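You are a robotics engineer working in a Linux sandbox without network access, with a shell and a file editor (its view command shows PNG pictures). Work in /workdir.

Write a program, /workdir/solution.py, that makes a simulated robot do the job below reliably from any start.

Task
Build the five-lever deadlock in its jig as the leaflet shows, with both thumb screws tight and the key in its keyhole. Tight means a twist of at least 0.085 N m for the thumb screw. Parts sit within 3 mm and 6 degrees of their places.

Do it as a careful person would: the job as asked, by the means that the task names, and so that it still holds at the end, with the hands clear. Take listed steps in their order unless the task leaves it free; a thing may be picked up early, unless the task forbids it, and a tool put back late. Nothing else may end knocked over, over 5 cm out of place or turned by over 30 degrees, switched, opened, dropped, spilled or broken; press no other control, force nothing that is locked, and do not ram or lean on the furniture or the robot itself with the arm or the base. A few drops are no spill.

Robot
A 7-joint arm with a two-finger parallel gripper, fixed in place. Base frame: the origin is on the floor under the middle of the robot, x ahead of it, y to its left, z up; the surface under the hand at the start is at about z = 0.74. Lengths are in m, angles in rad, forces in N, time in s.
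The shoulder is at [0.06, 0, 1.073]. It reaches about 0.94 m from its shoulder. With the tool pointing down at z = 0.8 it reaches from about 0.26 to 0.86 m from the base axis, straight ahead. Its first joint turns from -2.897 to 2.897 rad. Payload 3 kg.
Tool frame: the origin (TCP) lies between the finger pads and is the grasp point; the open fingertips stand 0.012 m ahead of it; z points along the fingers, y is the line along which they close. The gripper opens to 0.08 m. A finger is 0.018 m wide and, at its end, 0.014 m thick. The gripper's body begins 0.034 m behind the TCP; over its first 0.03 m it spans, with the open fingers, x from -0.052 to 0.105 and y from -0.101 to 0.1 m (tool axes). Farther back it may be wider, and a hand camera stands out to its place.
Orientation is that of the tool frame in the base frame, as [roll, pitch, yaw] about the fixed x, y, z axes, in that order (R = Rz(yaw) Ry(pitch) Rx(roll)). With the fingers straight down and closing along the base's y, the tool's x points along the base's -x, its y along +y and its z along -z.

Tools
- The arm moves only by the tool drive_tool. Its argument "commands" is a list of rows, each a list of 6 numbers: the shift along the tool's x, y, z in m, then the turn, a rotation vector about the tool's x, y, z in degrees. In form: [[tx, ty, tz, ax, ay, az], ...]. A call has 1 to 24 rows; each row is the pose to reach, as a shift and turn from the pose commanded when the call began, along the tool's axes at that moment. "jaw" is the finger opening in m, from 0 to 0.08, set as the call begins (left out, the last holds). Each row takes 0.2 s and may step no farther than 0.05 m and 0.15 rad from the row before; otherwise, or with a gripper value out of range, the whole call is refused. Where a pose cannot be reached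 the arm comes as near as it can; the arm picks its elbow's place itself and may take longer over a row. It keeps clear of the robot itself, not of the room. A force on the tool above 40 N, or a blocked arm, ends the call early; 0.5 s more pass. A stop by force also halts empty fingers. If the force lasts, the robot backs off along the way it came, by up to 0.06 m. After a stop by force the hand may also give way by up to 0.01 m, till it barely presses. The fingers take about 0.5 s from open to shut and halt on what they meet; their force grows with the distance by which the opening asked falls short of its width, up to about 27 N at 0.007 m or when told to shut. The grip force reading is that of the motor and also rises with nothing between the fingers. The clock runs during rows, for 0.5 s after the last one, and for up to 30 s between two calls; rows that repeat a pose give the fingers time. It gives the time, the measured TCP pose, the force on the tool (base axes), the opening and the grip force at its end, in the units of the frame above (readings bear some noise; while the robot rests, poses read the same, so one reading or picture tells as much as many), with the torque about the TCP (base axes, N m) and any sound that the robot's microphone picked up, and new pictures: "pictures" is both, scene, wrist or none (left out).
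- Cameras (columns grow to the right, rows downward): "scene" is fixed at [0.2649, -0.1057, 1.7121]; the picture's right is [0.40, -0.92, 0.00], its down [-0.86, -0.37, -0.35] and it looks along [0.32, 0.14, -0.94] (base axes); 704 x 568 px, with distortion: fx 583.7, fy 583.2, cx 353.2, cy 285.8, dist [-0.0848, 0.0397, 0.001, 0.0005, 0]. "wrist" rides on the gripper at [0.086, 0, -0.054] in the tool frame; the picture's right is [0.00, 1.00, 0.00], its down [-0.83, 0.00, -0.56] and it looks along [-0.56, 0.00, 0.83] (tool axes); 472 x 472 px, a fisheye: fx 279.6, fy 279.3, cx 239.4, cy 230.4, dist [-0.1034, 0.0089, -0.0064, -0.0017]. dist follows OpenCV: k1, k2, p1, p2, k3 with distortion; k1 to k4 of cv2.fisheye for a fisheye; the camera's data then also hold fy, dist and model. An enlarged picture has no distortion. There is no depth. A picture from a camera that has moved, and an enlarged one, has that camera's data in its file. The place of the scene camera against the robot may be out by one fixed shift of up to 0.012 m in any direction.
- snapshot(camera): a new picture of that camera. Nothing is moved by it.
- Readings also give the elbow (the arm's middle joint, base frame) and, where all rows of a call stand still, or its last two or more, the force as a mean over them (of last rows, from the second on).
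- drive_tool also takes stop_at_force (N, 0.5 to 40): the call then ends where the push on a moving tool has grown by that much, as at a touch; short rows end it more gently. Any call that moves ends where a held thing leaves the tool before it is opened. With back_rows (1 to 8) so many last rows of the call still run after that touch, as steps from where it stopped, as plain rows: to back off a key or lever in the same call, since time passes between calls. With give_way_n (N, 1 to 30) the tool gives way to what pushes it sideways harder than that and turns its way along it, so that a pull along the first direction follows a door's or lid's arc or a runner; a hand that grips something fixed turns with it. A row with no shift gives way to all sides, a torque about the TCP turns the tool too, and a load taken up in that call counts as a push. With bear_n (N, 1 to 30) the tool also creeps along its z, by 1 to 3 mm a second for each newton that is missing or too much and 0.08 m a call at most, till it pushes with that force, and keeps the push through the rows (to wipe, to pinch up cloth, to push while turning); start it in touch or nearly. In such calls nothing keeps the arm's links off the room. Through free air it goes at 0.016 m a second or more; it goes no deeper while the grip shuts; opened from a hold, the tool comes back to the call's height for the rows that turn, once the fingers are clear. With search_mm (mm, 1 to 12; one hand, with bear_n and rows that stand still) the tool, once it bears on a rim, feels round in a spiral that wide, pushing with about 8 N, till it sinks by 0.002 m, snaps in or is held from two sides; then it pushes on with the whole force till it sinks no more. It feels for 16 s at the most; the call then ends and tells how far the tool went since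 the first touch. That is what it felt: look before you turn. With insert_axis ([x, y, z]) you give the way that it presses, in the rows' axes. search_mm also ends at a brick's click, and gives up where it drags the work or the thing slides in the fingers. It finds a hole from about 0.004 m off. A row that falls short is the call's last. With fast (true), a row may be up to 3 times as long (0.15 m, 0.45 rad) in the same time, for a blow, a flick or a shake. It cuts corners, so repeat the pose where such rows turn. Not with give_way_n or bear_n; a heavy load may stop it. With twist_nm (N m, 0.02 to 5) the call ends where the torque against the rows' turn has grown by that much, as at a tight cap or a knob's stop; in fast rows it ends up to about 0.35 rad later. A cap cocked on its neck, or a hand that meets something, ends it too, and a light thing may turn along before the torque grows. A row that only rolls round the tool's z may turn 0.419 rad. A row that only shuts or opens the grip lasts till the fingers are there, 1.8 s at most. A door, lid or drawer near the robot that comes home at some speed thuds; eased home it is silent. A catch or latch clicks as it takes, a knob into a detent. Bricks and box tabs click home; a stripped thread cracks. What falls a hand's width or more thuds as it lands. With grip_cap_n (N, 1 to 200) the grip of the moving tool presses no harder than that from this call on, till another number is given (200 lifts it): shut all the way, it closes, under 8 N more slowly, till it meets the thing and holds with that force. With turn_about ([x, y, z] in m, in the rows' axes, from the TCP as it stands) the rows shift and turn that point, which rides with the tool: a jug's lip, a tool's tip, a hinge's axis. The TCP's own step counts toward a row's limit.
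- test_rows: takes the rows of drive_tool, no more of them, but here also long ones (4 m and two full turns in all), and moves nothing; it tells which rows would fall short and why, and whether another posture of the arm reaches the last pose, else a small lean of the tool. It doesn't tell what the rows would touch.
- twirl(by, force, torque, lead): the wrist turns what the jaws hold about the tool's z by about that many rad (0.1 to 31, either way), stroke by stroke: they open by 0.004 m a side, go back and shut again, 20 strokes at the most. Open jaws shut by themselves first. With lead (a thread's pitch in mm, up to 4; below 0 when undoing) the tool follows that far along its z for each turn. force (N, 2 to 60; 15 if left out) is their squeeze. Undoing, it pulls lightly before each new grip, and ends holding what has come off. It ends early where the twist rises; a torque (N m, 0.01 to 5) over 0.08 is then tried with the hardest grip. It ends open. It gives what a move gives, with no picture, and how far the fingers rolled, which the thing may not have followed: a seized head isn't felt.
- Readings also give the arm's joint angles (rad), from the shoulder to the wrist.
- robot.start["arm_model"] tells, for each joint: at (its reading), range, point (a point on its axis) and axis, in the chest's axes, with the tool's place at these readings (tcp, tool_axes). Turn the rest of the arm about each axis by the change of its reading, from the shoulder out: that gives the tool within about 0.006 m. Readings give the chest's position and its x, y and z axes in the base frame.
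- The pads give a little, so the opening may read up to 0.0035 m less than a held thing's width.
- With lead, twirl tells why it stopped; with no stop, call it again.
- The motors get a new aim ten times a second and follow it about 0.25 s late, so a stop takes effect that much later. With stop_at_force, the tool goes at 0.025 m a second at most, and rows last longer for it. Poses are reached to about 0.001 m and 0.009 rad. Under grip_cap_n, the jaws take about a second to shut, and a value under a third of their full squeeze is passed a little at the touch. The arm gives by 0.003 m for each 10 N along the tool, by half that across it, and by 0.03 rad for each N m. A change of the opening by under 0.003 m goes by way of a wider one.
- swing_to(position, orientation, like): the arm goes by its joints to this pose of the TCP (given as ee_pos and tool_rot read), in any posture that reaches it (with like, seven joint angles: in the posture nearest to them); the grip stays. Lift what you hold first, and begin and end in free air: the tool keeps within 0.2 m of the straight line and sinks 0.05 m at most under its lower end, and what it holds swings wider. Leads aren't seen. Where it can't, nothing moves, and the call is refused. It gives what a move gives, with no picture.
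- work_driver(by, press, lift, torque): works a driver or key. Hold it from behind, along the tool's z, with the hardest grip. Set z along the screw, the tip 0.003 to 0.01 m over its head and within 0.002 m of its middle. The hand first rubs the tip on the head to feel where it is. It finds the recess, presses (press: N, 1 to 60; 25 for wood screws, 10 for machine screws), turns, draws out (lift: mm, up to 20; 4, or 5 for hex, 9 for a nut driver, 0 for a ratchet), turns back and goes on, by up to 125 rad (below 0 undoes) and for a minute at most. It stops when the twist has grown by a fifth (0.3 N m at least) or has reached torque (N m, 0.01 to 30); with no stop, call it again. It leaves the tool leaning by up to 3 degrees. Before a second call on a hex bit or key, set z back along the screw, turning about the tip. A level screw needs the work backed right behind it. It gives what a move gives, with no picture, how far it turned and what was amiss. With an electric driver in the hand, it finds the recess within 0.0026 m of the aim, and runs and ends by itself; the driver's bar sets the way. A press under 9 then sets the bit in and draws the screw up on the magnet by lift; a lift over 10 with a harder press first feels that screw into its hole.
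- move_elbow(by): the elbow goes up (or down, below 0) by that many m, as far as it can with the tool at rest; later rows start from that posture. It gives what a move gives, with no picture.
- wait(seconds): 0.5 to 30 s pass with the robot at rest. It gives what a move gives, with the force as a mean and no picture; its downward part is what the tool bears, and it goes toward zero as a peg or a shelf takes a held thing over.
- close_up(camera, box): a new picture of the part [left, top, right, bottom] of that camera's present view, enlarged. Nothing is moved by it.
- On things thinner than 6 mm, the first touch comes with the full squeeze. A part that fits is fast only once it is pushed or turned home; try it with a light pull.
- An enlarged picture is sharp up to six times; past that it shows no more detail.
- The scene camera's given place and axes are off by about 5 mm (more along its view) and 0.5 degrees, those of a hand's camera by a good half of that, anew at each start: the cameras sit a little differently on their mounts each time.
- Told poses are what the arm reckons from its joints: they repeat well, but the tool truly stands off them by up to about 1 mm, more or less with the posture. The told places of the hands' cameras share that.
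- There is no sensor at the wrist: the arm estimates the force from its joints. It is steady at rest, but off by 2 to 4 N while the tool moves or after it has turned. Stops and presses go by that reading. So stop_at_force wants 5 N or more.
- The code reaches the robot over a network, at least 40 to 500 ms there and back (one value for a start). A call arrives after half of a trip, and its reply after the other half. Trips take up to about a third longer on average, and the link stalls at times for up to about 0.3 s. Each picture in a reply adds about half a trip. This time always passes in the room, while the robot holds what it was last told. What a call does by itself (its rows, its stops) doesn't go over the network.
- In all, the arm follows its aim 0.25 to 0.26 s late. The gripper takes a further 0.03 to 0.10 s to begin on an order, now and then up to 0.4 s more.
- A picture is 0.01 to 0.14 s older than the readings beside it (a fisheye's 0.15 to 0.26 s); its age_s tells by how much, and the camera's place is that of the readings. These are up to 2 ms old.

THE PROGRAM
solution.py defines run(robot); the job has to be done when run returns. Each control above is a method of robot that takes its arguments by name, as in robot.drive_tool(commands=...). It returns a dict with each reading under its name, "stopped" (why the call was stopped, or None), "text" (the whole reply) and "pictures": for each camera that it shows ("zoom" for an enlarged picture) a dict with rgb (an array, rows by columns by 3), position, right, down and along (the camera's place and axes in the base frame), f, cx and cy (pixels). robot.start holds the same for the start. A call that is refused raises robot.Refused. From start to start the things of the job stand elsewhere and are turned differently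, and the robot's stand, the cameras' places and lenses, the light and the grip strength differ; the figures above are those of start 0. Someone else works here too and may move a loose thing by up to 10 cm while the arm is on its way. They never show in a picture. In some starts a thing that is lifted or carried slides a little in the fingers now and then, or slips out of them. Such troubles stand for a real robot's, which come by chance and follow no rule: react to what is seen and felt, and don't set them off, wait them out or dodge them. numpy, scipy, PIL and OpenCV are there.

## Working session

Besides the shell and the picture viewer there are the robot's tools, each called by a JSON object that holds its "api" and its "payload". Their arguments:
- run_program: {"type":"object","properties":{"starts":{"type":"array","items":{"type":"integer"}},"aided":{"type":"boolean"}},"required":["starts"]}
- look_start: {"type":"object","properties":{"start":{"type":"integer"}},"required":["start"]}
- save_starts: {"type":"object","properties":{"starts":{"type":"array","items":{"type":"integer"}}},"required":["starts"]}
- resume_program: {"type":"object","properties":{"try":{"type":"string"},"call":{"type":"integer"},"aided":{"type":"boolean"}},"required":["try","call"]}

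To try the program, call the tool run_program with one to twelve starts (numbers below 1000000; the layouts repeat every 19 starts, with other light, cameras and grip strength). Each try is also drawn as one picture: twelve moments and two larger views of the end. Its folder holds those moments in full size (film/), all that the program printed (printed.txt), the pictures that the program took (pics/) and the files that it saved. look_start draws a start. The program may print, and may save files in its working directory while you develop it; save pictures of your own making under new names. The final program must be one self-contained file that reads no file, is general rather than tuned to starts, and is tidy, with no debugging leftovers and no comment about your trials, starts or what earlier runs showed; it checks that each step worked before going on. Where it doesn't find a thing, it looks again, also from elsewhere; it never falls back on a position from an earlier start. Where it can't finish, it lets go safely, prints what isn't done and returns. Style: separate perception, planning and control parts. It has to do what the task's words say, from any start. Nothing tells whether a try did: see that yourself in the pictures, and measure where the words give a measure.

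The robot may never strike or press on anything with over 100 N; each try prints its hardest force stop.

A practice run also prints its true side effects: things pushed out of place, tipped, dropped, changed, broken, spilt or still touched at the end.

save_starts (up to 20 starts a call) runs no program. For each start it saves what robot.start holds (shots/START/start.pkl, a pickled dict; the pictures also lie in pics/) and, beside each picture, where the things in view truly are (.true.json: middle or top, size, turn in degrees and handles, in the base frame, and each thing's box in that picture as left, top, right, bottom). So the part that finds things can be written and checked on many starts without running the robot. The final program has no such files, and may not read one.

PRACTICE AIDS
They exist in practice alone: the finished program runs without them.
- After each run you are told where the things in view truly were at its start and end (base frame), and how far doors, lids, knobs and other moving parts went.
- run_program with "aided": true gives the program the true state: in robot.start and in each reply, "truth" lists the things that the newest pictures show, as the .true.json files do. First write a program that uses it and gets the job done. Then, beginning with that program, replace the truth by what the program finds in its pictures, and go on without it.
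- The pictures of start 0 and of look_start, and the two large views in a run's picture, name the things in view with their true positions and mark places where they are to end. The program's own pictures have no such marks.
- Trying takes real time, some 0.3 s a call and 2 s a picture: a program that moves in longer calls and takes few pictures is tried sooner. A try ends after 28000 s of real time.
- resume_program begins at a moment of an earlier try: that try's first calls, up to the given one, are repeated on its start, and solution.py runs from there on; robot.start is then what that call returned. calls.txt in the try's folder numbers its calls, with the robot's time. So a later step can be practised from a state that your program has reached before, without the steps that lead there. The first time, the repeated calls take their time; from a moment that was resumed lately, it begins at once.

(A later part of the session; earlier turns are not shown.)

```bash
cd /workdir && cat src/d_plan.py
```

```text
# =============================================================================
# Planning
# =============================================================================

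DOWN = frame(np.diag([-1.0, 1.0, -1.0]))
WRIST_MIDDLE = 45.0    # the tool's yaw against the arm's heading with the last joint in mid range
NEEDED_ROOM = 1.2      # between the fingers and what they must not touch
KEY_PLAY = 3.5         # how many degrees the key can lean in its holder
SCREW_GAP = 24.0       # the opening with which the fingers go round a screw's head
STROKE = 160.0         # how many degrees they turn it at a time


class Trouble(Exception):
    """The job cannot go on."""


class Mishap(Exception):
    """Something went amiss that a fresh look and a new try may put right."""


def tool_pose(position, yaw, pointing=-EZ):
    return shift(*position) @ swing(-EZ, pointing) @ turn(EZ, yaw) @ DOWN


def tool_yaw(tool):
    """The tool's yaw, counted so that the wrist can go from any value to any other."""
    middle = heading(tool[:3, 3]) + WRIST_MIDDLE
    return middle + wrap(heading(-(swing(tool[:3, 2], -EZ) @ tool)[:3, 0]) - middle)


def raised(pose, height):
    return shift(z=height) @ pose


def line(start, end, stride, degrees):
    """Poses on the straight way from start to end, at most that far apart."""
    a, b = (np.r_[pose[:3, 3], tool_yaw(pose), pose[:3, 2]] for pose in (start, end))
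    turning = abs(b[3] - a[3]) + 1.5 * angle(a[4:], b[4:])
    count = int(max(np.linalg.norm(b[:3] - a[:3]) / stride, turning / degrees)) + 1
    return [tool_pose(p[:3], p[3], unit(p[4:])) for p in np.linspace(a, b, count + 1)[1:]]


class Kinematics:
    """The arm's postures with the elbow straight up."""

    JOINT_MARGIN = 0.15
    LEAST_ELBOW_BEND = 0.6

    def __init__(self, model, chest, tool):
        self.rest, self.tool = np.array(model["at"]), tool
        self.low, self.high = (np.array(model["range"]) + (self.JOINT_MARGIN, -self.JOINT_MARGIN)).T
        self.low[3] = self.LEAST_ELBOW_BEND
        self.points = apply(chest, 1000 * np.array(model["point"]))
        self.axes = unit(np.array(model["axis"]) @ chest[:3, :3].T)

    def forward(self, joints):
        """The tool's pose, and a point and a direction for each joint."""
        motion, points, axes = np.eye(4), [], []
        for point, axis, change in zip(self.points, self.axes, joints - self.rest):
            points.append(apply(motion, point))
            axes.append(motion[:3, :3] @ axis)
            rotation = cv2.Rodrigues(axis * change)[0]
            motion = motion @ frame(rotation, point - rotation @ point)
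        return motion @ self.tool, np.array(points), np.array(axes)

    def solve(self, tool):
        """Joint angles that reach the pose well inside their ranges, or None."""
        azimuth = heading(tool[:3, 3] - self.points[0])
        joints = np.radians([azimuth, 30, 0, 110, 0, 40, azimuth - tool_yaw(tool)])
        free = [0, 1, 3, 4, 5, 6]
        for _ in range(25):
            pose, points, axes = self.forward(joints)
            miss = step_between(pose, tool) * (1, 1, 1, 300, 300, 300)
            if np.linalg.norm(miss) < 1:
                return joints if np.all((self.low < joints) & (joints < self.high)) else None
            slopes = np.c_[np.cross(axes, pose[:3, 3] - points), 300 * axes][free]
            step = np.linalg.solve(slopes @ slopes.T + 30 * np.eye(6), slopes @ miss)
            joints[free] += step / max(1, np.abs(step).max() / 0.5)
        return None


class World:
    """What is known of the things round the jig."""

    AMPLE = 6.0           # more room than this makes no difference
    HAND_MARGIN = 3.0     # the hand's body keeps that much farther off than the fingers

    def __init__(self, kinematics):
        self.kinematics = kinematics
        self.station = self.leaflet = None
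        self.sightings, self.built, self.tried_grips = {}, [], []

    def place(self, x, y, z=0.0):
        return apply(self.station, (x, y, z))

    @property
    def facing(self):
        """The tool yaw at which the hand camera looks toward the leaflet."""
        return heading(self.station[:3, 1])

    def base_of(self, part):
        """The thing whose pose tells where this part belongs."""
        if part in (LOCK_CASE, BOLT_KEEP):
            return Thing(JIG, self.station)
        return self.sightings[COVER_PLATE if part.shape in (SCREW, KEY) else LOCK_CASE]

    def seat(self, part):
        base = self.base_of(part)
        return shift(*base.pose[:2, 3], self.station[2, 3]) @ turn(EZ, heading(base.pose[:3, 0])) @ part.seat

    def height(self, part):
        """How far above its seat the part was seen."""
        return self.sightings[part].middle[2] - apply(self.seat(part), part.shape.middle)[2]

    def is_seated(self, part, highest=1.3):
        seat, seen = self.seat(part), self.sightings[part]
        *aside, above = seen.middle - apply(seat, part.shape.middle)
        turned = 0 if part.round else separation(seat, seen.pose)[1]
        return np.linalg.norm(aside) < 2.5 and -2 < above < highest and seen.tilt < 3 + highest and turned < 5

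    def scenery(self, *without):
        """The things that may bear or hide a part."""
        return [*[Thing(shape, self.station) for shape in (BENCH, JIG, TRAYS)], *self.cutouts(*without)]

    def cutouts(self, *without):
        """The things that could be mistaken for a part."""
        return [self.leaflet, *[seen for part, seen in self.sightings.items() if part not in without]]

    def obstacles(self, *without):
        return [Thing(NEIGHBOURS, self.station), Thing(LEAFLET, self.leaflet.pose @ shift(y=-6)),
                *self.scenery(*without)]

    def snag(self, thing):
        """Where the thing passes under a rail of the jig; None if it does not."""
        points = apply(inverse(self.station) @ thing.pose, thing.shape.skin.point)
        low = points[points[:, 2] < RAIL_TOP / 2 - 1] * (1, 1, 0)
        caught = np.any([rail.distance(low + EZ * RAIL_TOP / 2) < -0.7 for rail in RAILS], axis=0)
        return apply(self.station, low[caught].mean(0)) if caught.sum() > 1 else None

    def room(self, tool, gap, things, load=None, out_of_reach=-np.inf):
        """The room that each thing leaves to the hand, and to its load (a Thing in the tool frame)."""
        bodies = [(Thing(fingers(round(gap)), tool), 0), (Thing(HAND, tool), self.HAND_MARGIN)]
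        if load:
            bodies.append((Thing(load.shape, tool @ load.pose), 0))
        joints = self.kinematics.solve(tool)
        if joints is not None:
            bodies.append((Thing(WRIST, shift(*self.kinematics.forward(joints)[1][5])), self.HAND_MARGIN))
        elif out_of_reach < 0:
            return np.full(len(things), out_of_reach)
        most = out_of_reach if joints is None else self.AMPLE
        return np.array([min(thing.clearance(body, margin + most) - margin for body, margin in bodies)
                         for thing in things])


def lifted(world, tool, gap, load, height):
    """The tool pose, raised if need be till fingers and load are that high above the jig."""
    lowest = min(Thing(fingers(round(gap)), tool).bottom, Thing(HAND, tool).bottom,
                 Thing(load.shape, tool @ load.pose).bottom if load else np.inf)
    return raised(tool, max(world.station[2, 3] + height - lowest, 0))


CARRY_HEIGHTS = 40, 60, 85, 130


def plan_route(world, start, end, gap, load=None, without=()):
    """Corners of a free way: up, across and down, drawing back from the leaflet if need be."""
    things = world.obstacles(*without)

    def drawn_back(tool):
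        x, y, z = apply(inverse(world.station), tool[:3, 3])
        return frame(tool[:3, :3], world.place(np.clip(x, -170, 170), min(y, 0), z))

    def room(corners):
        return min(world.room(tool, gap, things, load, out_of_reach=0.5).min()
                   for a, b in zip(corners, corners[1:]) for tool in line(a, b, 20, 10))

    routes = []
    for height, roundabout in product(CARRY_HEIGHTS, (False, True)):
        up, over = (lifted(world, tool, gap, load, height) for tool in (start, end))
        corners = [up, drawn_back(up), drawn_back(over), over] if roundabout else [up, over]
        routes.append((room(corners), [*corners, end]))
        if routes[-1][0] >= world.AMPLE - 1:
            break
    best_room, corners = max(routes, key=lambda route: route[0])
    if best_room < 0:
        raise Mishap("there is no free way for the hand")
    return corners


def viewpoint(point, yaw, mount, distance, slant, lean=0):
    """The tool pose at which the hand camera sees the point from that far and slant degrees off the vertical.

    The fingers point away from the robot by lean degrees, which lengthens the reach.
    """
    eye = point + distance * apply(turn(EZ, yaw) @ turn(EY, -slant), EZ)
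    return tool_pose(eye, yaw, apply(turn(EZ, heading(point)) @ turn(EY, -lean), -EZ)) @ shift(*-mount[:3, 3])


def plan_views(world, point, mount, turned, distance):
    """Two free tool poses from which the hand camera sees the point from different sides."""
    stances = (0, 27, 0), (40, 27, 0), (0, 32, 10), (20, 40, 18), (100, 27, 0), (40, 48, 26), (100, 48, 26)
    things, tools = world.obstacles(), []
    for side in (-1, 1):
        options = (viewpoint(point, world.facing + swerve + side * 45, mount, distance + back, slant, lean)
                   for back, slant, lean in stances for swerve in (turned, turned / 2, 0, -side * 20))
        tools += [next((tool for tool in options if world.room(tool, 80, things).min() >= world.AMPLE), None)]
    return [tool for tool in tools if tool is not None]


@dataclass(eq=False)
class Transfer:
    """grip: the tool's pose in the part's frame; the part is let go by fall above goal."""

    part: Part
    pinch: Pinch
    grip: np.ndarray
    source: np.ndarray
    goal: np.ndarray
    cost: float
    opening: float = 0.0
    fall: float = 0.0
    blockers: tuple = ()

    @property
    def release_gap(self):
        return self.pinch.width + 6


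def is_free(transfer):
    return transfer is not None and not transfer.blockers


def approach(tool):
    """The way up that passes between the open fingers."""
    return unit(EZ - tool[:3, 1] * tool[2, 1])


def grips(pinch, pose):
    """Tool poses in the frame of a part that lies at pose. A slanted hand holds with its pads' lower corner."""
    for side, tilt, skew in product((1, -1), pinch.tilts, pinch.skews):
        closing = side * pinch.axis
        grip = frame(np.column_stack([np.cross(closing, -EZ), closing, -EZ]), pinch.point) @ turn(EX, skew) @ turn(EY, tilt)
        slope, _, steepness = (pose @ grip)[2, :3]
        if steepness < -0.55:
            aside = np.clip(15 * slope, -4.5, 4.5) if tilt else 0
            corner = abs(slope) * (PAD_HALF_WIDTH - abs(aside)) if tilt else 0
            lower_side = abs(np.sin(np.radians(skew))) * pinch.width / 2
            yield grip @ shift(aside, 0, (corner - pinch.depth) / steepness + lower_side - FINGERTIP)


def bite(pinch, grip):
    """How far behind the fingertips the part is held, on the side where that is less."""
    return FINGERTIP - apply(inverse(grip), pinch.point)[2] - abs(grip[:3, 2] @ pinch.axis) * pinch.width / 2


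def spins(part, pose):
    """The poses that come to the same for this part; a round part that lies has its y axis level."""
    if not part.round:
        return [pose]
    level = pose @ turn(EZ, heading(pose[2, :2]))
    return [level @ turn(EZ, d) for d in range(0, 360, 20 if abs(pose[2, 2]) > 0.95 else 180)]


def least_fall(world, tool, gap, things, longest):
    """By how much the tool has to stay above this pose for the fingers to open freely; None if by too much."""
    fall = 0.0
    while fall <= longest:
        lack = NEEDED_ROOM - world.room(raised(tool, fall), gap, things).min()
        if lack <= 0:
            return fall
        fall += max(lack, 0.2)
    return None


class TransferPlanner:
    """Finds the easiest way to take a part from source to one of some goals."""

    SOFT_TOUCH = 2.2    # room is measured with the fingers that much higher, as they may brush what the part lies on
    LONGEST_FALL = 12.0
    SHORTLIST = 12

    def __init__(self, world, part, source):
        self.world, self.part, self.source = world, part, source
        self.things = np.array(world.obstacles(part))
        loose = {seen: other for other, seen in world.sightings.items() if other not in world.built}
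        self.owners = np.array([loose.get(thing) for thing in self.things])
        self.fixed = np.array([owner in (None, LEVER_KEY) for owner in self.owners])
        self.picks = {}

    def best(self, goals, final):
        feasible = {}
        for transfer in sorted(self._candidates(goals, final), key=lambda candidate: candidate.cost):
            if id(transfer.grip) not in feasible and self._assess(transfer, self.part.fall if final else self.LONGEST_FALL):
                feasible[id(transfer.grip)] = transfer
            if sum(not option.blockers for option in feasible.values()) >= self.SHORTLIST:
                break
        return min(feasible.values(), key=lambda option: option.cost, default=None)

    def _candidates(self, goals, final):
        part = self.part
        sources = spins(part, self.source)
        sources = sources[:(len(sources) + 1) // 2]
        if part is LEVER_KEY:
            sources += [sources[0] @ turn(EY, lean) for lean in (KEY_PLAY, -KEY_PLAY)]
        for (rank, pinch), source in product(enumerate(part.pinches), sources):
            for grip in grips(pinch, source) if pinch.final or not final else ():
                if bite(pinch, grip) < 1:
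                    continue
                cost = (3 * rank if pinch.final else self._weakness(pinch, grip)) + self._strain(source @ grip)
                cost += sum(8 for tool in self.world.tried_grips if max(separation(tool, source @ grip)) < 6)
                for k, goal in enumerate(goals):
                    for spun in spins(part, goal):
                        if (spun @ grip)[2, 2] < -0.3:
                            yield Transfer(part, pinch, grip, source, spun, cost + 0.2 * k + self._strain(spun @ grip))

    def _weakness(self, pinch, grip):
        off_centre = np.linalg.norm((pinch.point - self.part.shape.middle)[:2])
        return 6 + 30 * abs(grip[2, 1]) + 0.15 * off_centre + 6 * max(3.5 - bite(pinch, grip), 0)

    @staticmethod
    def _strain(tool):
        """Grows with the hand's lean, with the wrist's roll, and as the hand camera sinks toward the bench."""
        roll = tool_yaw(tool) - heading(tool[:3, 3]) - 20
        return (angle(tool[:3, 2], -EZ) / 25) ** 2 + (roll / 100) ** 2 + 40 * min(tool[2, 0], 0) ** 4

    def _pick_room(self, tool, width):
        """The opening that leaves most room, and that room."""
        key = tool.round(2).tobytes()
        if key not in self.picks:
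            options = []
            for spare in (14, 9, 5):
                things = [*self.things, Thing(self.part.shape, self.source)]
                *room, own = np.min([self.world.room(shift(*back * approach(tool)) @ tool, width + spare, things)
                                     for back in (self.SOFT_TOUCH, 20)], axis=0)
                room = np.array([min(room[0], own), *room[1:]])
                options.append((width + spare, room))
                if room.min() >= spare / 2 - 2 or room.min() < -8:
                    break
            self.picks[key] = max(options, key=lambda option: option[1].min().round(1))
        return self.picks[key]

    def _assess(self, transfer, longest_fall):
        """Fills in the transfer's details; False if something fixed is in its way."""
        transfer.opening, pick_room = self._pick_room(transfer.source @ transfer.grip, transfer.pinch.width)
        if pick_room[self.fixed].min() < NEEDED_ROOM:
            return False
        tool, gap = transfer.goal @ transfer.grip, transfer.release_gap
        transfer.fall = least_fall(self.world, tool, gap, self.things[self.fixed], longest_fall)
        if transfer.fall is None:
            return False
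        release_room = self.world.room(raised(tool, transfer.fall), gap, self.things)
        landed = Thing(self.part.shape, transfer.goal)
        landing_room = [self.world.AMPLE if fixed else thing.clearance(landed, self.world.AMPLE)
                        for thing, fixed in zip(self.things, self.fixed)]
        room = np.min([pick_room, release_room, landing_room], axis=0)
        transfer.blockers = tuple(self.owners[(room < 1.5) & ~self.fixed])
        transfer.cost += 20 * len(transfer.blockers) + 0.3 * transfer.fall
        transfer.cost += 0.5 * (self.world.AMPLE - np.clip([pick_room, release_room], 0, self.world.AMPLE)).sum()
        return True


def parking_spot(world, part):
    """The nearest free place on the bench in front of the jig."""
    now, wanted = world.sightings[part].middle, part.shape.radius + 35
    others = [thing for thing in world.scenery(part) if thing.shape is not BENCH]
    spots = [world.place(x, y, BENCH_TOP) for x in range(-200, 201, 25) for y in range(-240, -99, 20)]
    spots = [spot for spot in spots if np.linalg.norm(spot[:2]) > 420 and np.linalg.norm(spot - now) > 25]
    return min(spots, key=lambda spot: (-min(thing.distance(spot[None], wanted) for thing in others),
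                                        np.linalg.norm(spot - now) + 3 * max(np.linalg.norm(spot[:2]) - 620, 0)))


def free_rests(world, part, upside_down):
    """For each free rest on the tray, nearest first: the two poses in which a plate can lie on it."""
    if part is COVER_PLATE:
        rests = [shift(x, y + 31) @ turn(EZ, 90) for x, y in LEVER_RESTS if y < 50]
    else:
        rests = [shift(x, y) for x, y in LEVER_RESTS if part in (*STACK, SPACER_PLATE)]
    attitude = turn(EX, 180 * upside_down) @ shift(-part.shape.middle[0])
    rests = [raised(world.station @ rest, REST_TOP - Thing(part.shape, attitude).bottom) for rest in rests]
    for rest in sorted(rests, key=lambda rest: np.linalg.norm(rest[:3, 3] - world.sightings[part].middle)):
        poses = [rest @ turn(EZ, yaw) @ attitude for yaw in (0, 180)]
        if all(other.clearance(Thing(part.shape, pose), 4) >= 4 for other in world.cutouts(part) for pose in poses):
            yield poses


def bench_poses(world, part, spot, tilt):
    """Poses at this spot in which the part is righted but for that tilt, from which it can topple into place."""
    seen, poses = world.sightings[part], []
    axes = [unit(np.cross(seen.pose[:3, 2], EZ))]
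    if seen.tilt > 150:
        axes = [sign * seen.pose[:3, k] for k in (0, 1) for sign in (1, -1)]
    for axis, yaw in product(axes, (0, 45, -45, 90, -90, 135, -135, 180)):
        attitude = turn(EZ, yaw) @ turn(axis, seen.tilt - tilt) @ frame(seen.pose[:3, :3]) @ shift(*-part.shape.middle)
        poses.append(raised(shift(*spot) @ attitude, -Thing(part.shape, attitude).bottom))
    return poses


def plan_parking(world, part, wanted_next):
    """A transfer to a rest or to the free bench; the part is righted as far as the hand can do it in one go."""
    seen = world.sightings[part]
    planner = TransferPlanner(world, part, seen.pose)

    def onto_rest(upside_down):
        for goals in free_rests(world, part, upside_down):
            far = np.linalg.norm(apply(goals[0], part.shape.middle) - seen.middle) > (20 if upside_down else 90)
            transfer = planner.best(goals, False) if far or wanted_next and not upside_down else None
            if is_free(transfer) and transfer.fall < 3:
                if upside_down or is_free(plan_insertion(world, part, transfer.goal)):
                    return transfer
        return None

    def onto_bench(*tilts_left):
        spot = parking_spot(world, part)
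        for tilt in (tilt for tilt in tilts_left if tilt < seen.tilt + 15):
            goals = bench_poses(world, part, spot, tilt)
            if wanted_next and tilt == 90:
                goals = [goal for goal in goals if plan_insertion(world, part, goal)] or goals
            transfer = planner.best(goals, False)
            if transfer:
                return transfer
        return None

    if part.shape in (SCREW, KEY):
        return onto_bench(*[0] * part.round, 90, 110)
    return ((onto_rest(False) if seen.tilt < 80 else None) or onto_bench(0, 12, 30, 55, 70, 80)
            or (onto_rest(True) if seen.tilt > 100 else None) or onto_bench(90))


def plan_insertion(world, part, source):
    return TransferPlanner(world, part, source).best([world.seat(part)], True)


def plan_twirl(world, screw):
    """The lowest tool pose over the screw at which the open fingers can go all the way round."""
    middle = apply(world.seat(screw), screw.pinches[0].point)
    tools = [tool_pose(middle + 6 * EZ, heading(middle) + yaw) for yaw in np.linspace(100, 100 - STROKE, 9)]
    falls = [least_fall(world, tool, SCREW_GAP, world.obstacles(screw), 6) for tool in tools]
    return raised(tools[0], max(6 if fall is None else fall for fall in falls))
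```

```bash
cd /workdir && cat src/e_control.py
```

```text
# =============================================================================
# Control
# =============================================================================


class Bump(Mishap):
    """The arm was stopped by a force."""


class Arm:
    """Moves the tool. pose is where it was measured, aim where the last command should bring it in free air."""

    ROWS_PER_CALL = 20
    LEARNING = np.array([0.5, 0.5, 0.5, 0.2, 0.2, 0.2])    # the share of a miss that the next move makes up for
    TOUCH = 1.3                                            # a larger miss than this means that the tool is held up

    def __init__(self, robot):
        self.robot, self.shut = robot, False
        self._note(robot.start)
        chest = frame(np.array(robot.start["chest axes"]).T, 1000 * np.array(robot.start["chest position"]))
        self.kinematics = Kinematics(robot.start["arm_model"], chest, self.pose)

    def _note(self, reply, aim=None):
        rotation = Rotation.from_euler("xyz", reply["tool_rot"]).as_matrix()
        self.pose = frame(rotation, 1000 * np.array(reply["ee_pos"]))
        self.force, self.joints = np.array(reply["contact_force"]), np.array(reply["joint angles"])
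        self.gap = 1000 * reply["finger_gap"]
        self.aim = self.pose if aim is None or reply["stopped"] else aim
        miss = step_between(self.aim, self.pose)
        self.held_up = miss[2] > self.TOUCH
        if not self.held_up:
            self.aim = nudged(self.aim, self.LEARNING * miss)
        return reply

    def _call(self, control, aim=None, **arguments):
        try:
            return self._note(control(**arguments), aim)
        except self.robot.Refused as refusal:
            raise Mishap(str(refusal)) from None

    def drive(self, poses, rest=1, gap=None, **options):
        """One row for each pose, then some at rest."""
        poses = [*poses, *[poses[-1]] * rest]
        if gap is not None:
            options["jaw"], self.shut = float(np.clip(gap, 0, 80)) / 1000, gap == 0
        for first in range(0, len(poses), self.ROWS_PER_CALL):
            batch = poses[first:first + self.ROWS_PER_CALL]
            steps = [step_between(np.eye(4), inverse(self.aim) @ pose) for pose in batch]
            rows = [[*(step[:3] / 1000).tolist(), *np.degrees(step[3:]).tolist()] for step in steps]
            stopped = self._call(self.robot.drive_tool, batch[-1], commands=rows, **options)["stopped"]
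            if stopped:
                raise (Bump if "force" in stopped else Mishap)(stopped)

    def move(self, *corners, stride=35.0, **options):
        legs = zip((self.aim, *corners), corners)
        self.drive([pose for start, end in legs for pose in line(start, end, stride, 7.5)], **options)

    def ease_to(self, target, stride=2.5):
        """Goes there step by step; False if something holds the tool up on the way."""
        for pose in line(self.aim, target, stride, 5):
            try:
                self.drive([pose])
            except Bump:
                return False
            if self.held_up:
                return False
        return True

    def feel_way_to(self, target):
        """Lowers the tool; where a slope holds it up, it goes the way that the slope pushes it."""
        free = self.force
        for _ in range(3):
            arrived = self.ease_to(target, 2)
            push = (self.force - free) * (1, 1, 0)
            if arrived or np.linalg.norm(push) < 3 or self.pose[2, 3] < target[2, 3] + 1:
                return
            aside = shift(*0.6 * unit(push))
            target = aside @ target
            self.drive([aside @ self.pose])

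    def settle(self, target, tolerance=0.35):
        """Makes up for what friction has left undone of a move."""
        for _ in range(5):
            if separation(self.pose, target)[0] < tolerance or not self.ease_to(target):
                break

    def relax(self):
        """Takes the push off whatever holds the tool up."""
        if self.held_up:
            self.drive([self.pose])

    def set_gap(self, gap):
        self.drive([self.aim], rest=3, gap=gap)

    def roll(self, tool, start, end, gap):
        """Sets the gap, then rolls round the z axis of this pose from one angle to another."""
        angles = np.linspace(start, end, int(abs(end - start) / 21) + 2)
        self.drive([self.aim] * 3 + [tool @ turn(EZ, d) for d in angles], gap=gap)

    def straighten_elbow(self):
        joints = self.kinematics.solve(self.aim)
        if joints is not None:
            angles = Rotation.from_matrix(self.aim[:3, :3]).as_euler("xyz")
            self._call(self.robot.swing_to, position=(self.aim[:3, 3] / 1000).tolist(), orientation=angles.tolist(),
                       like=joints.tolist())

    def twirl(self, most_turns, torque, lead):
        """Turns what stands between the fingers. Gives how many turns they made, and whether the torque was met."""
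        reply = self._call(self.robot.twirl, by=2 * np.pi * most_turns, force=20, torque=torque, lead=lead)
        return reply["fingers rolled"] / (2 * np.pi), "torque asked for" in (reply["stopped"] or "")


class Cameras:
    """Takes enlarged pictures and turns them into views. mount is the hand camera's pose in the tool frame."""

    def __init__(self, robot, arm):
        self.robot, self.arm = robot, arm
        self.lenses = robot.start["pictures"]
        self.mount = inverse(arm.pose) @ camera_pose(self.lenses["wrist"])
        self.bench_colour = 1.0

    def _enlarge(self, camera, box):
        height, width = self.lenses[camera]["rgb"].shape[:2]
        box = np.clip(np.round(box), [0, 0, 40, 40], [width - 41, height - 41, width - 1, height - 1])
        return self.robot.close_up(camera=camera, box=box.astype(int).tolist())["pictures"]["zoom"]

    def overview(self):
        picture = self._enlarge("scene", [0, 0, np.inf, np.inf])
        return View(picture, camera_pose(picture), bench_colour(picture["rgb"]))

    def look(self, point, radius):
        """What the hand camera shows within radius of the point."""
        lens = self.lenses["wrist"]
        matrix = np.array([[lens["f"], 0, lens["cx"]], [0, lens["fy"], lens["cy"]], [0, 0, 1]])
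        rim = apply(inverse(self.arm.pose @ self.mount), point) + radius * np.array([EX, -EX, EY, -EY])
        pixels = cv2.fisheye.projectPoints(rim[None], np.zeros(3), np.zeros(3), matrix, np.array(lens["dist"]))[0][0]
        picture = self._enlarge("wrist", [*pixels.min(0), *pixels.max(0)])
        tool = self.arm.pose
        hand = Thing(fingers(round(self.arm.gap)), tool), Thing(PALM, tool)
        return View(picture, tool @ self.mount, self.bench_colour, tool, hand)

    def look_at_pads(self):
        views = [self.look(apply(self.arm.pose, (0, y, 3)), 22) for y in (-46, 46)]
        for view in views:
            view.hand = ()
        return views
```

```bash
cd /workdir && cat src/f_job.py
```

```text
# =============================================================================
# The job
# =============================================================================


class Scout:
    """Moves the hand about the station to look, and keeps the world up to date."""

    FOUND = 0.42     # the least quality of a close sighting that is believed
    LIKELY = 0.3     # the least that is worth a close look

    def __init__(self, arm, cameras, world):
        self.arm, self.cameras, self.world = arm, cameras, world

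    def travel(self, tool, gap=None, load=None, without=()):
        corners = plan_route(self.world, self.arm.aim, tool, gap or self.arm.gap, load, without)
        self.arm.move(*corners, gap=gap, rest=2, stride=25 if load else 40)

    def stand_back(self):
        self.travel(tool_pose(self.world.place(0, -80, 260), self.world.facing), gap=80)

    def tend_elbow(self):
        if abs(self.arm.joints[2]) > 0.5:
            self.stand_back()
            if abs(self.arm.joints[2]) > 0.3:
                self.arm.straighten_elbow()

    def find_station(self):
        """By the scene camera; the arm steps aside if it hides too much."""
        arm = self.arm
        high = raised(arm.pose, max(BENCH_HEIGHT + 360 - arm.pose[2, 3], 0))
        arm.move(high, gap=80)
        for aside in (0, 35, 70, 35, 0, -35, -70):
            arm.move(turn(EZ, aside) @ high)
            self.world.station = find_station(self.cameras.overview())
            if self.world.station is not None:
                self.world.leaflet = Thing(LEAFLET, self.world.station @ shift(0, 170, BENCH_TOP))
                arm.move(turn(EZ, aside / 2) @ high, high, tool_pose(self.world.place(0, -40, 350), self.world.facing))
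                return
        raise Trouble("the jig cannot be found")

    def calibrate(self):
        """Finds the jig exactly, and how the hand camera and the fingers truly sit on the wrist."""
        world, cameras = self.world, self.cameras
        for turned in (0, -20, 20):
            self.tend_elbow()
            self.travel(viewpoint(world.place(15, 0), world.facing + turned, cameras.mount, 300, 15))
            cameras.bench_colour = bench_colour(cameras.look(world.place(15, 0), 220).rgb)
            offset = find_pads(cameras.look_at_pads())
            if offset is not None:
                cameras.mount = shift(*-offset) @ cameras.mount
            view = cameras.look(world.place(15, 0), 125)
            world.station = find_jig(view, world.station)
            middle, views = world.place(15, 0), []
            for yaw in (-90, 0, 160, 90):
                self.travel(viewpoint(middle, heading(middle) + yaw + turned / 2, cameras.mount, 210, 22))
                views.append(cameras.look(middle, 100))
            jig, correction = calibrate(world.station, views)
            NOTE("jig", jig, views, self)
            if jig.edges > 0.55 and jig.faces > 0.7:
                cameras.mount = cameras.mount @ correction
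                offset = find_pads(cameras.look_at_pads())
                NOTE(f"offset {offset} z {jig.pose[2, 3]:.1f}")
                if offset is not None and np.linalg.norm(offset * (1, 1, 0.3)) < 1.5:
                    world.station, cameras.mount = raised(jig.pose, offset[2]), shift(z=-offset[2]) @ cameras.mount
                    return
        raise Trouble("the hand camera cannot make out the jig")

    def survey(self, tumbled=False):
        """Looks for all loose parts from high up."""
        world, views = self.world, []
        for x in (-200, 0, 200):
            self.travel(tool_pose(world.place(0.8 * x, 0, 330), world.facing), gap=80)
            views += [self.cameras.look(world.place(x, y), 135) for y in (-190, 0, 190)]
        world.leaflet = find_leaflet(views, world.station) or world.leaflet
        world.sightings = {part: world.sightings[part] for part in world.built}
        holder = world.station @ shift(*KEY_HOLDER, TRAY_TOP)
        for part in EASIEST_TO_SEE_FIRST:
            if part not in world.built:
                chart = Chart(views, world.station @ shift(z=-4), (350, 300), world.cutouts())
                found = part is LEVER_KEY and fit(KEY, holder, chart.views_of(holder[:3, 3], 40), world.scenery(),
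                                                  slack((2, 2, 1), (2, 2, 5)), 4)
                if not found or found.quality < 0.4:
                    found = search(part, chart, world.scenery(), tumbled=tumbled)
                NOTE("survey " + part.name, found, chart.views_of(found.middle, 30)[:1], self)
                if found.quality > self.LIKELY:
                    world.sightings[part] = found

    def views_of(self, point, radius, turned=0, distance=175):
        tools = plan_views(self.world, point, self.cameras.mount, turned, distance)
        views = []
        for tool in sorted(tools, key=lambda tool: separation(self.arm.pose, tool)[1]):
            self.travel(tool, gap=80)
            views.append(self.cameras.look(point, radius))
        return views

    def inspect(self, part, turned=0):
        """A close look from two sides at where the part is thought to be."""
        world, last = self.world, self.world.sightings[part]
        views = self.views_of(last.middle, part.shape.radius + 14, turned)
        if not views:
            return None
        chart = Chart(views, shift(*last.middle[:2], last.bottom), [part.shape.radius + 25] * 2)
        found = search(part, chart, world.scenery(part), [last.pose])
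        found = fit(part.shape, found.pose, views, world.scenery(part), slack((2, 2, 2), (4, 4, 4)), 2)
        NOTE("inspect " + part.name, found, views, self)
        if found.tilt < 2.5 and part is not LEVER_KEY:
            found = found.levelled()
        return found if found.quality > self.FOUND else None

    def look_around(self, part):
        """Searches within a hand's span of where the part was last seen."""
        world = self.world
        middle = np.r_[world.sightings.pop(part).middle[:2], world.station[2, 3] - 4]
        views = self.views_of(middle, part.shape.radius + 105, distance=290)
        for uncovered in ([], [other for other in world.built if other.shape is not part.shape]) if views else ():
            chart = Chart(views, shift(*middle), [part.shape.radius + 115] * 2, world.cutouts(*uncovered))
            found = search(part, chart, world.scenery(), tumbled=True)
            NOTE("around " + part.name, found, chart.views, self)
            if found.quality > 0.4:
                world.sightings[part] = found
                return

    def locate(self, part):
        """Finds the part exactly, searching ever more widely if it is not where it was."""
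        for widening, turned in enumerate((0, 30, -30, 60)):
            if widening == 1 and part in self.world.sightings:
                self.look_around(part)
            elif widening:
                self.survey(tumbled=widening > 1)
            found = part in self.world.sightings and self.inspect(part, turned)
            if found:
                self.world.sightings[part] = found
                return
        raise Trouble(f"the {part.name} cannot be found")


class Fitter:
    """Handles the parts. While one is in the fingers, held is that part in the tool frame."""

    CLEARLY_SEEN = 0.35    # the share of a part's edges that a single view has to bear out

    def __init__(self, arm, cameras, world, travel):
        self.arm, self.cameras, self.world, self.travel = arm, cameras, world, travel
        self.transfer = self.held = None

    def check_hold(self):
        """Sees how the part sits in the fingers; gives how far it has slid since the last look."""
        part, before = self.transfer.part, self.held
        view = self.cameras.look(apply(self.arm.pose, before.middle), part.shape.radius + 8)
        found = find_in_hand(before, view, self.world.scenery(part))
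        NOTE("in hand " + part.name, Sighting(part.shape, view.tool @ found.pose, found.edges, found.faces), [view], self, view.tool @ before.pose, view.tool)
        if found.edges < self.CLEARLY_SEEN:
            raise Mishap(f"the {part.name} does not sit in the fingers as it should")
        self.held = found
        return np.linalg.norm(found.pose[:3, 3] - before.pose[:3, 3])

    def pick(self, transfer):
        arm, world, part = self.arm, self.world, transfer.part
        seen, up = world.sightings[part], approach(transfer.source @ transfer.grip)
        self.travel(shift(*30 * up) @ transfer.source @ transfer.grip, gap=transfer.opening)
        view = self.cameras.look(seen.middle, part.shape.radius + 8)
        now = fit(part.shape, seen.pose, [view], world.scenery(part), slack((2, 2, 0.1), (0.1, 0.1, 2)), 4)
        NOTE("hover " + part.name, now, [view], self, seen.pose, view.tool)
        if now.edges < self.CLEARLY_SEEN or np.linalg.norm(now.middle - seen.middle) > 3:
            raise Mishap(f"the {part.name} is no longer where it was")
        source = shift(*now.middle - seen.middle) @ transfer.source
        tool = source @ transfer.grip
        world.tried_grips.append(tool)
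        arm.move(shift(*20 * up) @ tool, rest=0)
        if arm.ease_to(shift(*3 * up) @ tool, 4) and arm.ease_to(tool, 1.2):
            arm.settle(tool, 0.6)
        if separation(arm.pose, tool)[0] > 2:
            raise Mishap(f"the fingers cannot get at the {part.name}")
        arm.relax()
        self.transfer, self.held = transfer, Thing(part.shape, inverse(arm.pose) @ source)
        arm.set_gap(0)
        NOTE("gripped", None, [], self, tool)
        if abs(arm.gap - transfer.pinch.width + 1.2) > 3:
            raise Mishap(f"the fingers have missed the {part.name}")
        if part is DEAD_BOLT and world.snag(seen) is not None:
            self.work_loose(world.snag(seen))
        arm.move(shift(*25 * up) @ arm.aim, stride=6, rest=2)
        self.check_hold()

    def work_loose(self, snag):
        """Waggles the bolt, whose tail is caught at snag, under a moderate pull outward and upward."""
        arm = self.arm
        for _ in range(25):
            bolt = arm.pose @ self.held.pose
            pivot = frame(bolt[:3, :3], snag)
            ways = [pivot @ shift(5) @ turn(EZ, 8 * np.sin(phase)) @ turn(EY, -4) @ inverse(pivot) @ arm.pose
                    for phase in np.linspace(0, 6 * np.pi, 19)]
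            arm.drive(ways)
            lag = ways[-1][2, 3] - arm.pose[2, 3]
            NOTE(f"waggle {(inverse(self.world.station) @ bolt)[:3, 3]} y{heading((inverse(self.world.station) @ bolt)[:3, 0]):.0f} p{90 - angle(bolt[:3, 0], EZ):.1f}", None, [], self, ways[-1])
            arm.aim = ways[-1]
            arm.drive([arm.pose])
            self.check_hold()
            if lag < 1.5 and self.world.snag(Thing(BOLT, arm.pose @ self.held.pose)) is None:
                return
            if separation(inverse(self.held.pose), self.transfer.grip)[0] > 5:
                break
        self.let_go(arm.pose @ self.held.pose)
        raise Mishap("the dead bolt is still caught")

    def let_go(self, pose):
        """Opens the fingers and draws them back. The part is expected to come to rest at pose."""
        arm, transfer = self.arm, self.transfer
        self.world.sightings[transfer.part] = Sighting(transfer.part.shape, pose)
        self.transfer = self.held = None
        arm.relax()
        arm.set_gap(max(transfer.release_gap, arm.gap + 6))
        arm.move(shift(*25 * approach(arm.aim)) @ arm.aim, stride=8, rest=0)

    def set_down(self, tool):
        """Carries the part to this tool pose, or till it rests on something above it, and lets go."""
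        self.travel(raised(tool, 20), load=self.held, without=[self.transfer.part])
        self.arm.ease_to(tool)
        self.let_go(self.arm.pose @ self.held.pose)

    def set_aside(self, transfer):
        self.pick(transfer)
        tool = transfer.goal @ inverse(self.held.pose)
        self.set_down(raised(tool, self.least_fall(tool, transfer.fall + 3) - 0.5))

    def least_fall(self, tool, longest):
        part = self.transfer.part
        fall = least_fall(self.world, tool, self.transfer.release_gap, self.world.obstacles(part), longest)
        if fall is None:
            raise Mishap(f"the {part.name} sits too awkwardly in the fingers")
        return fall

    def line_up(self):
        """The tool pose that seats the held part, by a picture from here of what it goes into."""
        world, part = self.world, self.transfer.part
        base = world.base_of(part)
        view = self.cameras.look(base.middle, base.shape.radius + 5)
        others = [thing for thing in world.cutouts(part) if thing is not base]
        others.append(Thing(part.shape, view.tool @ self.held.pose))
        seen = fit(base.shape, base.pose, [view], others, slack((1.5, 1.5, 0.3), (0.1, 0.1, 0.4)), 3)
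        NOTE("base", seen, [view], self, base.pose, view.tool)
        return seen.pose @ inverse(base.pose) @ self.transfer.goal @ inverse(self.held.pose)

    def insert(self, transfer):
        arm, part = self.arm, transfer.part
        self.pick(transfer)
        self.travel(raised(transfer.goal, part.entry + 8) @ inverse(self.held.pose), load=self.held, without=[part])
        self.check_hold()
        for nudge in (0, 0, 0.7, -0.7, 1.4, -1.4):
            tool = self.line_up()
            tool = shift(*nudge * unit(np.cross(tool[:3, 1], EZ))) @ tool
            fall = min(self.least_fall(tool, part.fall + 1.5), part.fall + 0.3)
            arm.ease_to(raised(tool, part.entry + 4), 4)
            arm.ease_to(raised(tool, part.entry + 1))
            arm.settle(raised(tool, part.entry + 1))
            NOTE("above", None, [], self, tool)
            arm.feel_way_to(raised(tool, fall))
            NOTE(f"down {fall:.1f} {arm.held_up}", None, [], self, tool)
            height = arm.pose[2, 3] - tool[2, 3]
            arm.relax()
            slid = self.check_hold()
            if height < part.fall + 0.7 and (slid < 1.2 or part.entry - height > 6 + slid):
                self.let_go(transfer.goal)
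                return
            arm.move(raised(arm.aim, part.entry + 8 - height), stride=5, rest=2)
            self.check_hold()
        raise Mishap(f"the {part.name} does not go in")

    def recover(self):
        """After a mishap: a part still held goes back to where it came from, and the hand draws off."""
        arm, transfer = self.arm, self.transfer
        if transfer and arm.gap < 0.3 * transfer.pinch.width - 1:
            fallen = arm.pose @ self.held.pose
            self.world.sightings[transfer.part] = Sighting(transfer.part.shape, raised(fallen, transfer.source[2, 3] - fallen[2, 3]))
            self.transfer = self.held = None
        if not self.transfer:
            if arm.shut:
                arm.set_gap(arm.gap + 6)
            arm.move(shift(*25 * approach(arm.aim)) @ arm.aim, stride=8)
        elif separation(arm.pose, transfer.source @ transfer.grip)[0] < 8:
            self.let_go(transfer.source)
        else:
            self.set_down(raised(transfer.source @ transfer.grip, 0.5))


class Screwer:
    """Turns a thumb screw that stands in its hole."""

    PITCH = 0.8
    TORQUE = 0.12    # N m, safely above the 0.085 that counts as tight
    RUN_UP = 1.2     # the wrist feels the seat only if the screw comes to it running freely, so it starts that high

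    def __init__(self, arm, world, travel):
        self.arm, self.world, self.travel = arm, world, travel

    def strokes(self, tool, descent):
        """Turns the screw under the tool as far as takes it down by descent, or up if that is below zero."""
        arm, degrees = self.arm, 360 * abs(descent) / self.PITCH
        count = int(degrees / STROKE) + 1
        forth, back = (0, SCREW_GAP) if descent > 0 else (SCREW_GAP, 0)
        for _ in range(count):
            arm.settle(tool, 0.7)
            arm.roll(tool, 0, degrees / count, forth)
            arm.roll(tool, degrees / count, 0, back)
        arm.set_gap(SCREW_GAP)

    def tighten(self, screw, height):
        """Turns the screw down from that height above its seat. True if the torque was felt.

        Should that have been a false stop, the last strokes go the rest of the way, till the fingers slip.
        """
        arm, tool = self.arm, plan_twirl(self.world, screw)
        self.travel(raised(tool, 18), gap=SCREW_GAP)
        if not arm.ease_to(tool, 4):
            raise Mishap(f"the fingers cannot get at the {screw.name}")
        self.strokes(tool, height - self.RUN_UP)
        turns, felt = arm.twirl(3, self.TORQUE, self.PITCH)
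        NOTE(f"twirl h{height:.2f} {turns * self.PITCH:.2f} {felt}", None, [], self, tool)
        arm.move(raised(arm.aim, 12), raised(tool, 12), gap=SCREW_GAP, stride=6)
        if arm.ease_to(tool, 4):
            self.strokes(tool, max(self.RUN_UP - turns * self.PITCH, 0) + 0.3)
        arm.move(raised(tool, 25), stride=8, rest=0)
        return felt


class Job:
    TRIES = 14

    def __init__(self, robot):
        self.arm = Arm(robot)
        self.cameras, self.world = Cameras(robot, self.arm), World(self.arm.kinematics)
        self.scout = Scout(self.arm, self.cameras, self.world)
        self.fitter = Fitter(self.arm, self.cameras, self.world, self.scout.travel)
        self.screwer = Screwer(self.arm, self.world, self.scout.travel)
        self.torque_felt = {screw: [] for screw in THUMB_SCREWS}

    def plan(self, part):
        """The next step toward seating the part: it goes in, or it or a thing in its way is set aside."""
        world = self.world
        transfer = plan_insertion(world, part, world.sightings[part].pose)
        if is_free(transfer):
            return self.fitter.insert, transfer
        for _ in range(3):
            mover = transfer.blockers[0] if transfer else part
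            if mover is not part:
                self.scout.locate(mover)
            transfer = plan_parking(world, mover, mover is part)
            if not transfer:
                break
            if not transfer.blockers:
                return self.fitter.set_aside, transfer
        raise Mishap(f"the hand cannot get at the {mover.name}")

    def advance_screw(self, screw):
        """The same for a screw that stands in its hole."""
        world, felt = self.world, self.torque_felt[screw]
        down = bool(felt) and world.is_seated(screw)
        if down and (felt[-1] or len(felt) >= 3):
            return True
        felt.append(self.screwer.tighten(screw, 0.4 if down else world.height(screw)))
        world.sightings[screw] = Sighting(SCREW, world.seat(screw))
        return False

    def advance(self, part):
        """Looks at the part and takes the step that it needs; True once it needs none."""
        self.scout.tend_elbow()
        self.scout.locate(part)
        if part.round and self.world.is_seated(part, part.fall):
            return self.advance_screw(part)
        if self.world.is_seated(part):
            return True
        action, transfer = self.plan(part)
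        action(transfer)
        return False

    def mount(self, part):
        for _ in range(self.TRIES):
            try:
                if self.advance(part):
                    NOTE("seat " + part.name, self.world.sightings[part], [], self, self.world.seat(part), self.world.station)
                    self.world.built.append(part)
                    return
            except Mishap as mishap:
                NOTE(f"MISHAP {mishap}")
                self.make_safe()
        raise Trouble(f"the {part.name} will not go in")

    def make_safe(self):
        for _ in range(3):
            with suppress(Mishap):
                self.fitter.recover()
                return
        raise Trouble("the hand cannot be got free")

    def build(self):
        self.scout.find_station()
        self.scout.calibrate()
        self.scout.survey()
        for part in LEAFLET_ORDER:
            self.mount(part)
        self.scout.stand_back()

    def give_up(self, reason):
        print(f"Stopped: {reason}.")
        if self.world.station is not None:
            with suppress(Trouble, Mishap):
                self.make_safe()
                self.scout.stand_back()

    def report(self):
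        missing = [part.name for part in LEAFLET_ORDER if part not in self.world.built]
        print(f"Not fitted: {', '.join(missing)}." if missing else "The lock is built.")
        for screw, felt in self.torque_felt.items():
            if screw in self.world.built and not felt[-1]:
                print(f"The {screw.name} is down and turned as hard as the fingers can, but its torque was not felt.")


def run(robot):
    job = Job(robot)
    try:
        job.build()
    except (Trouble, Mishap) as reason:
        job.give_up(reason)
    job.report()
```

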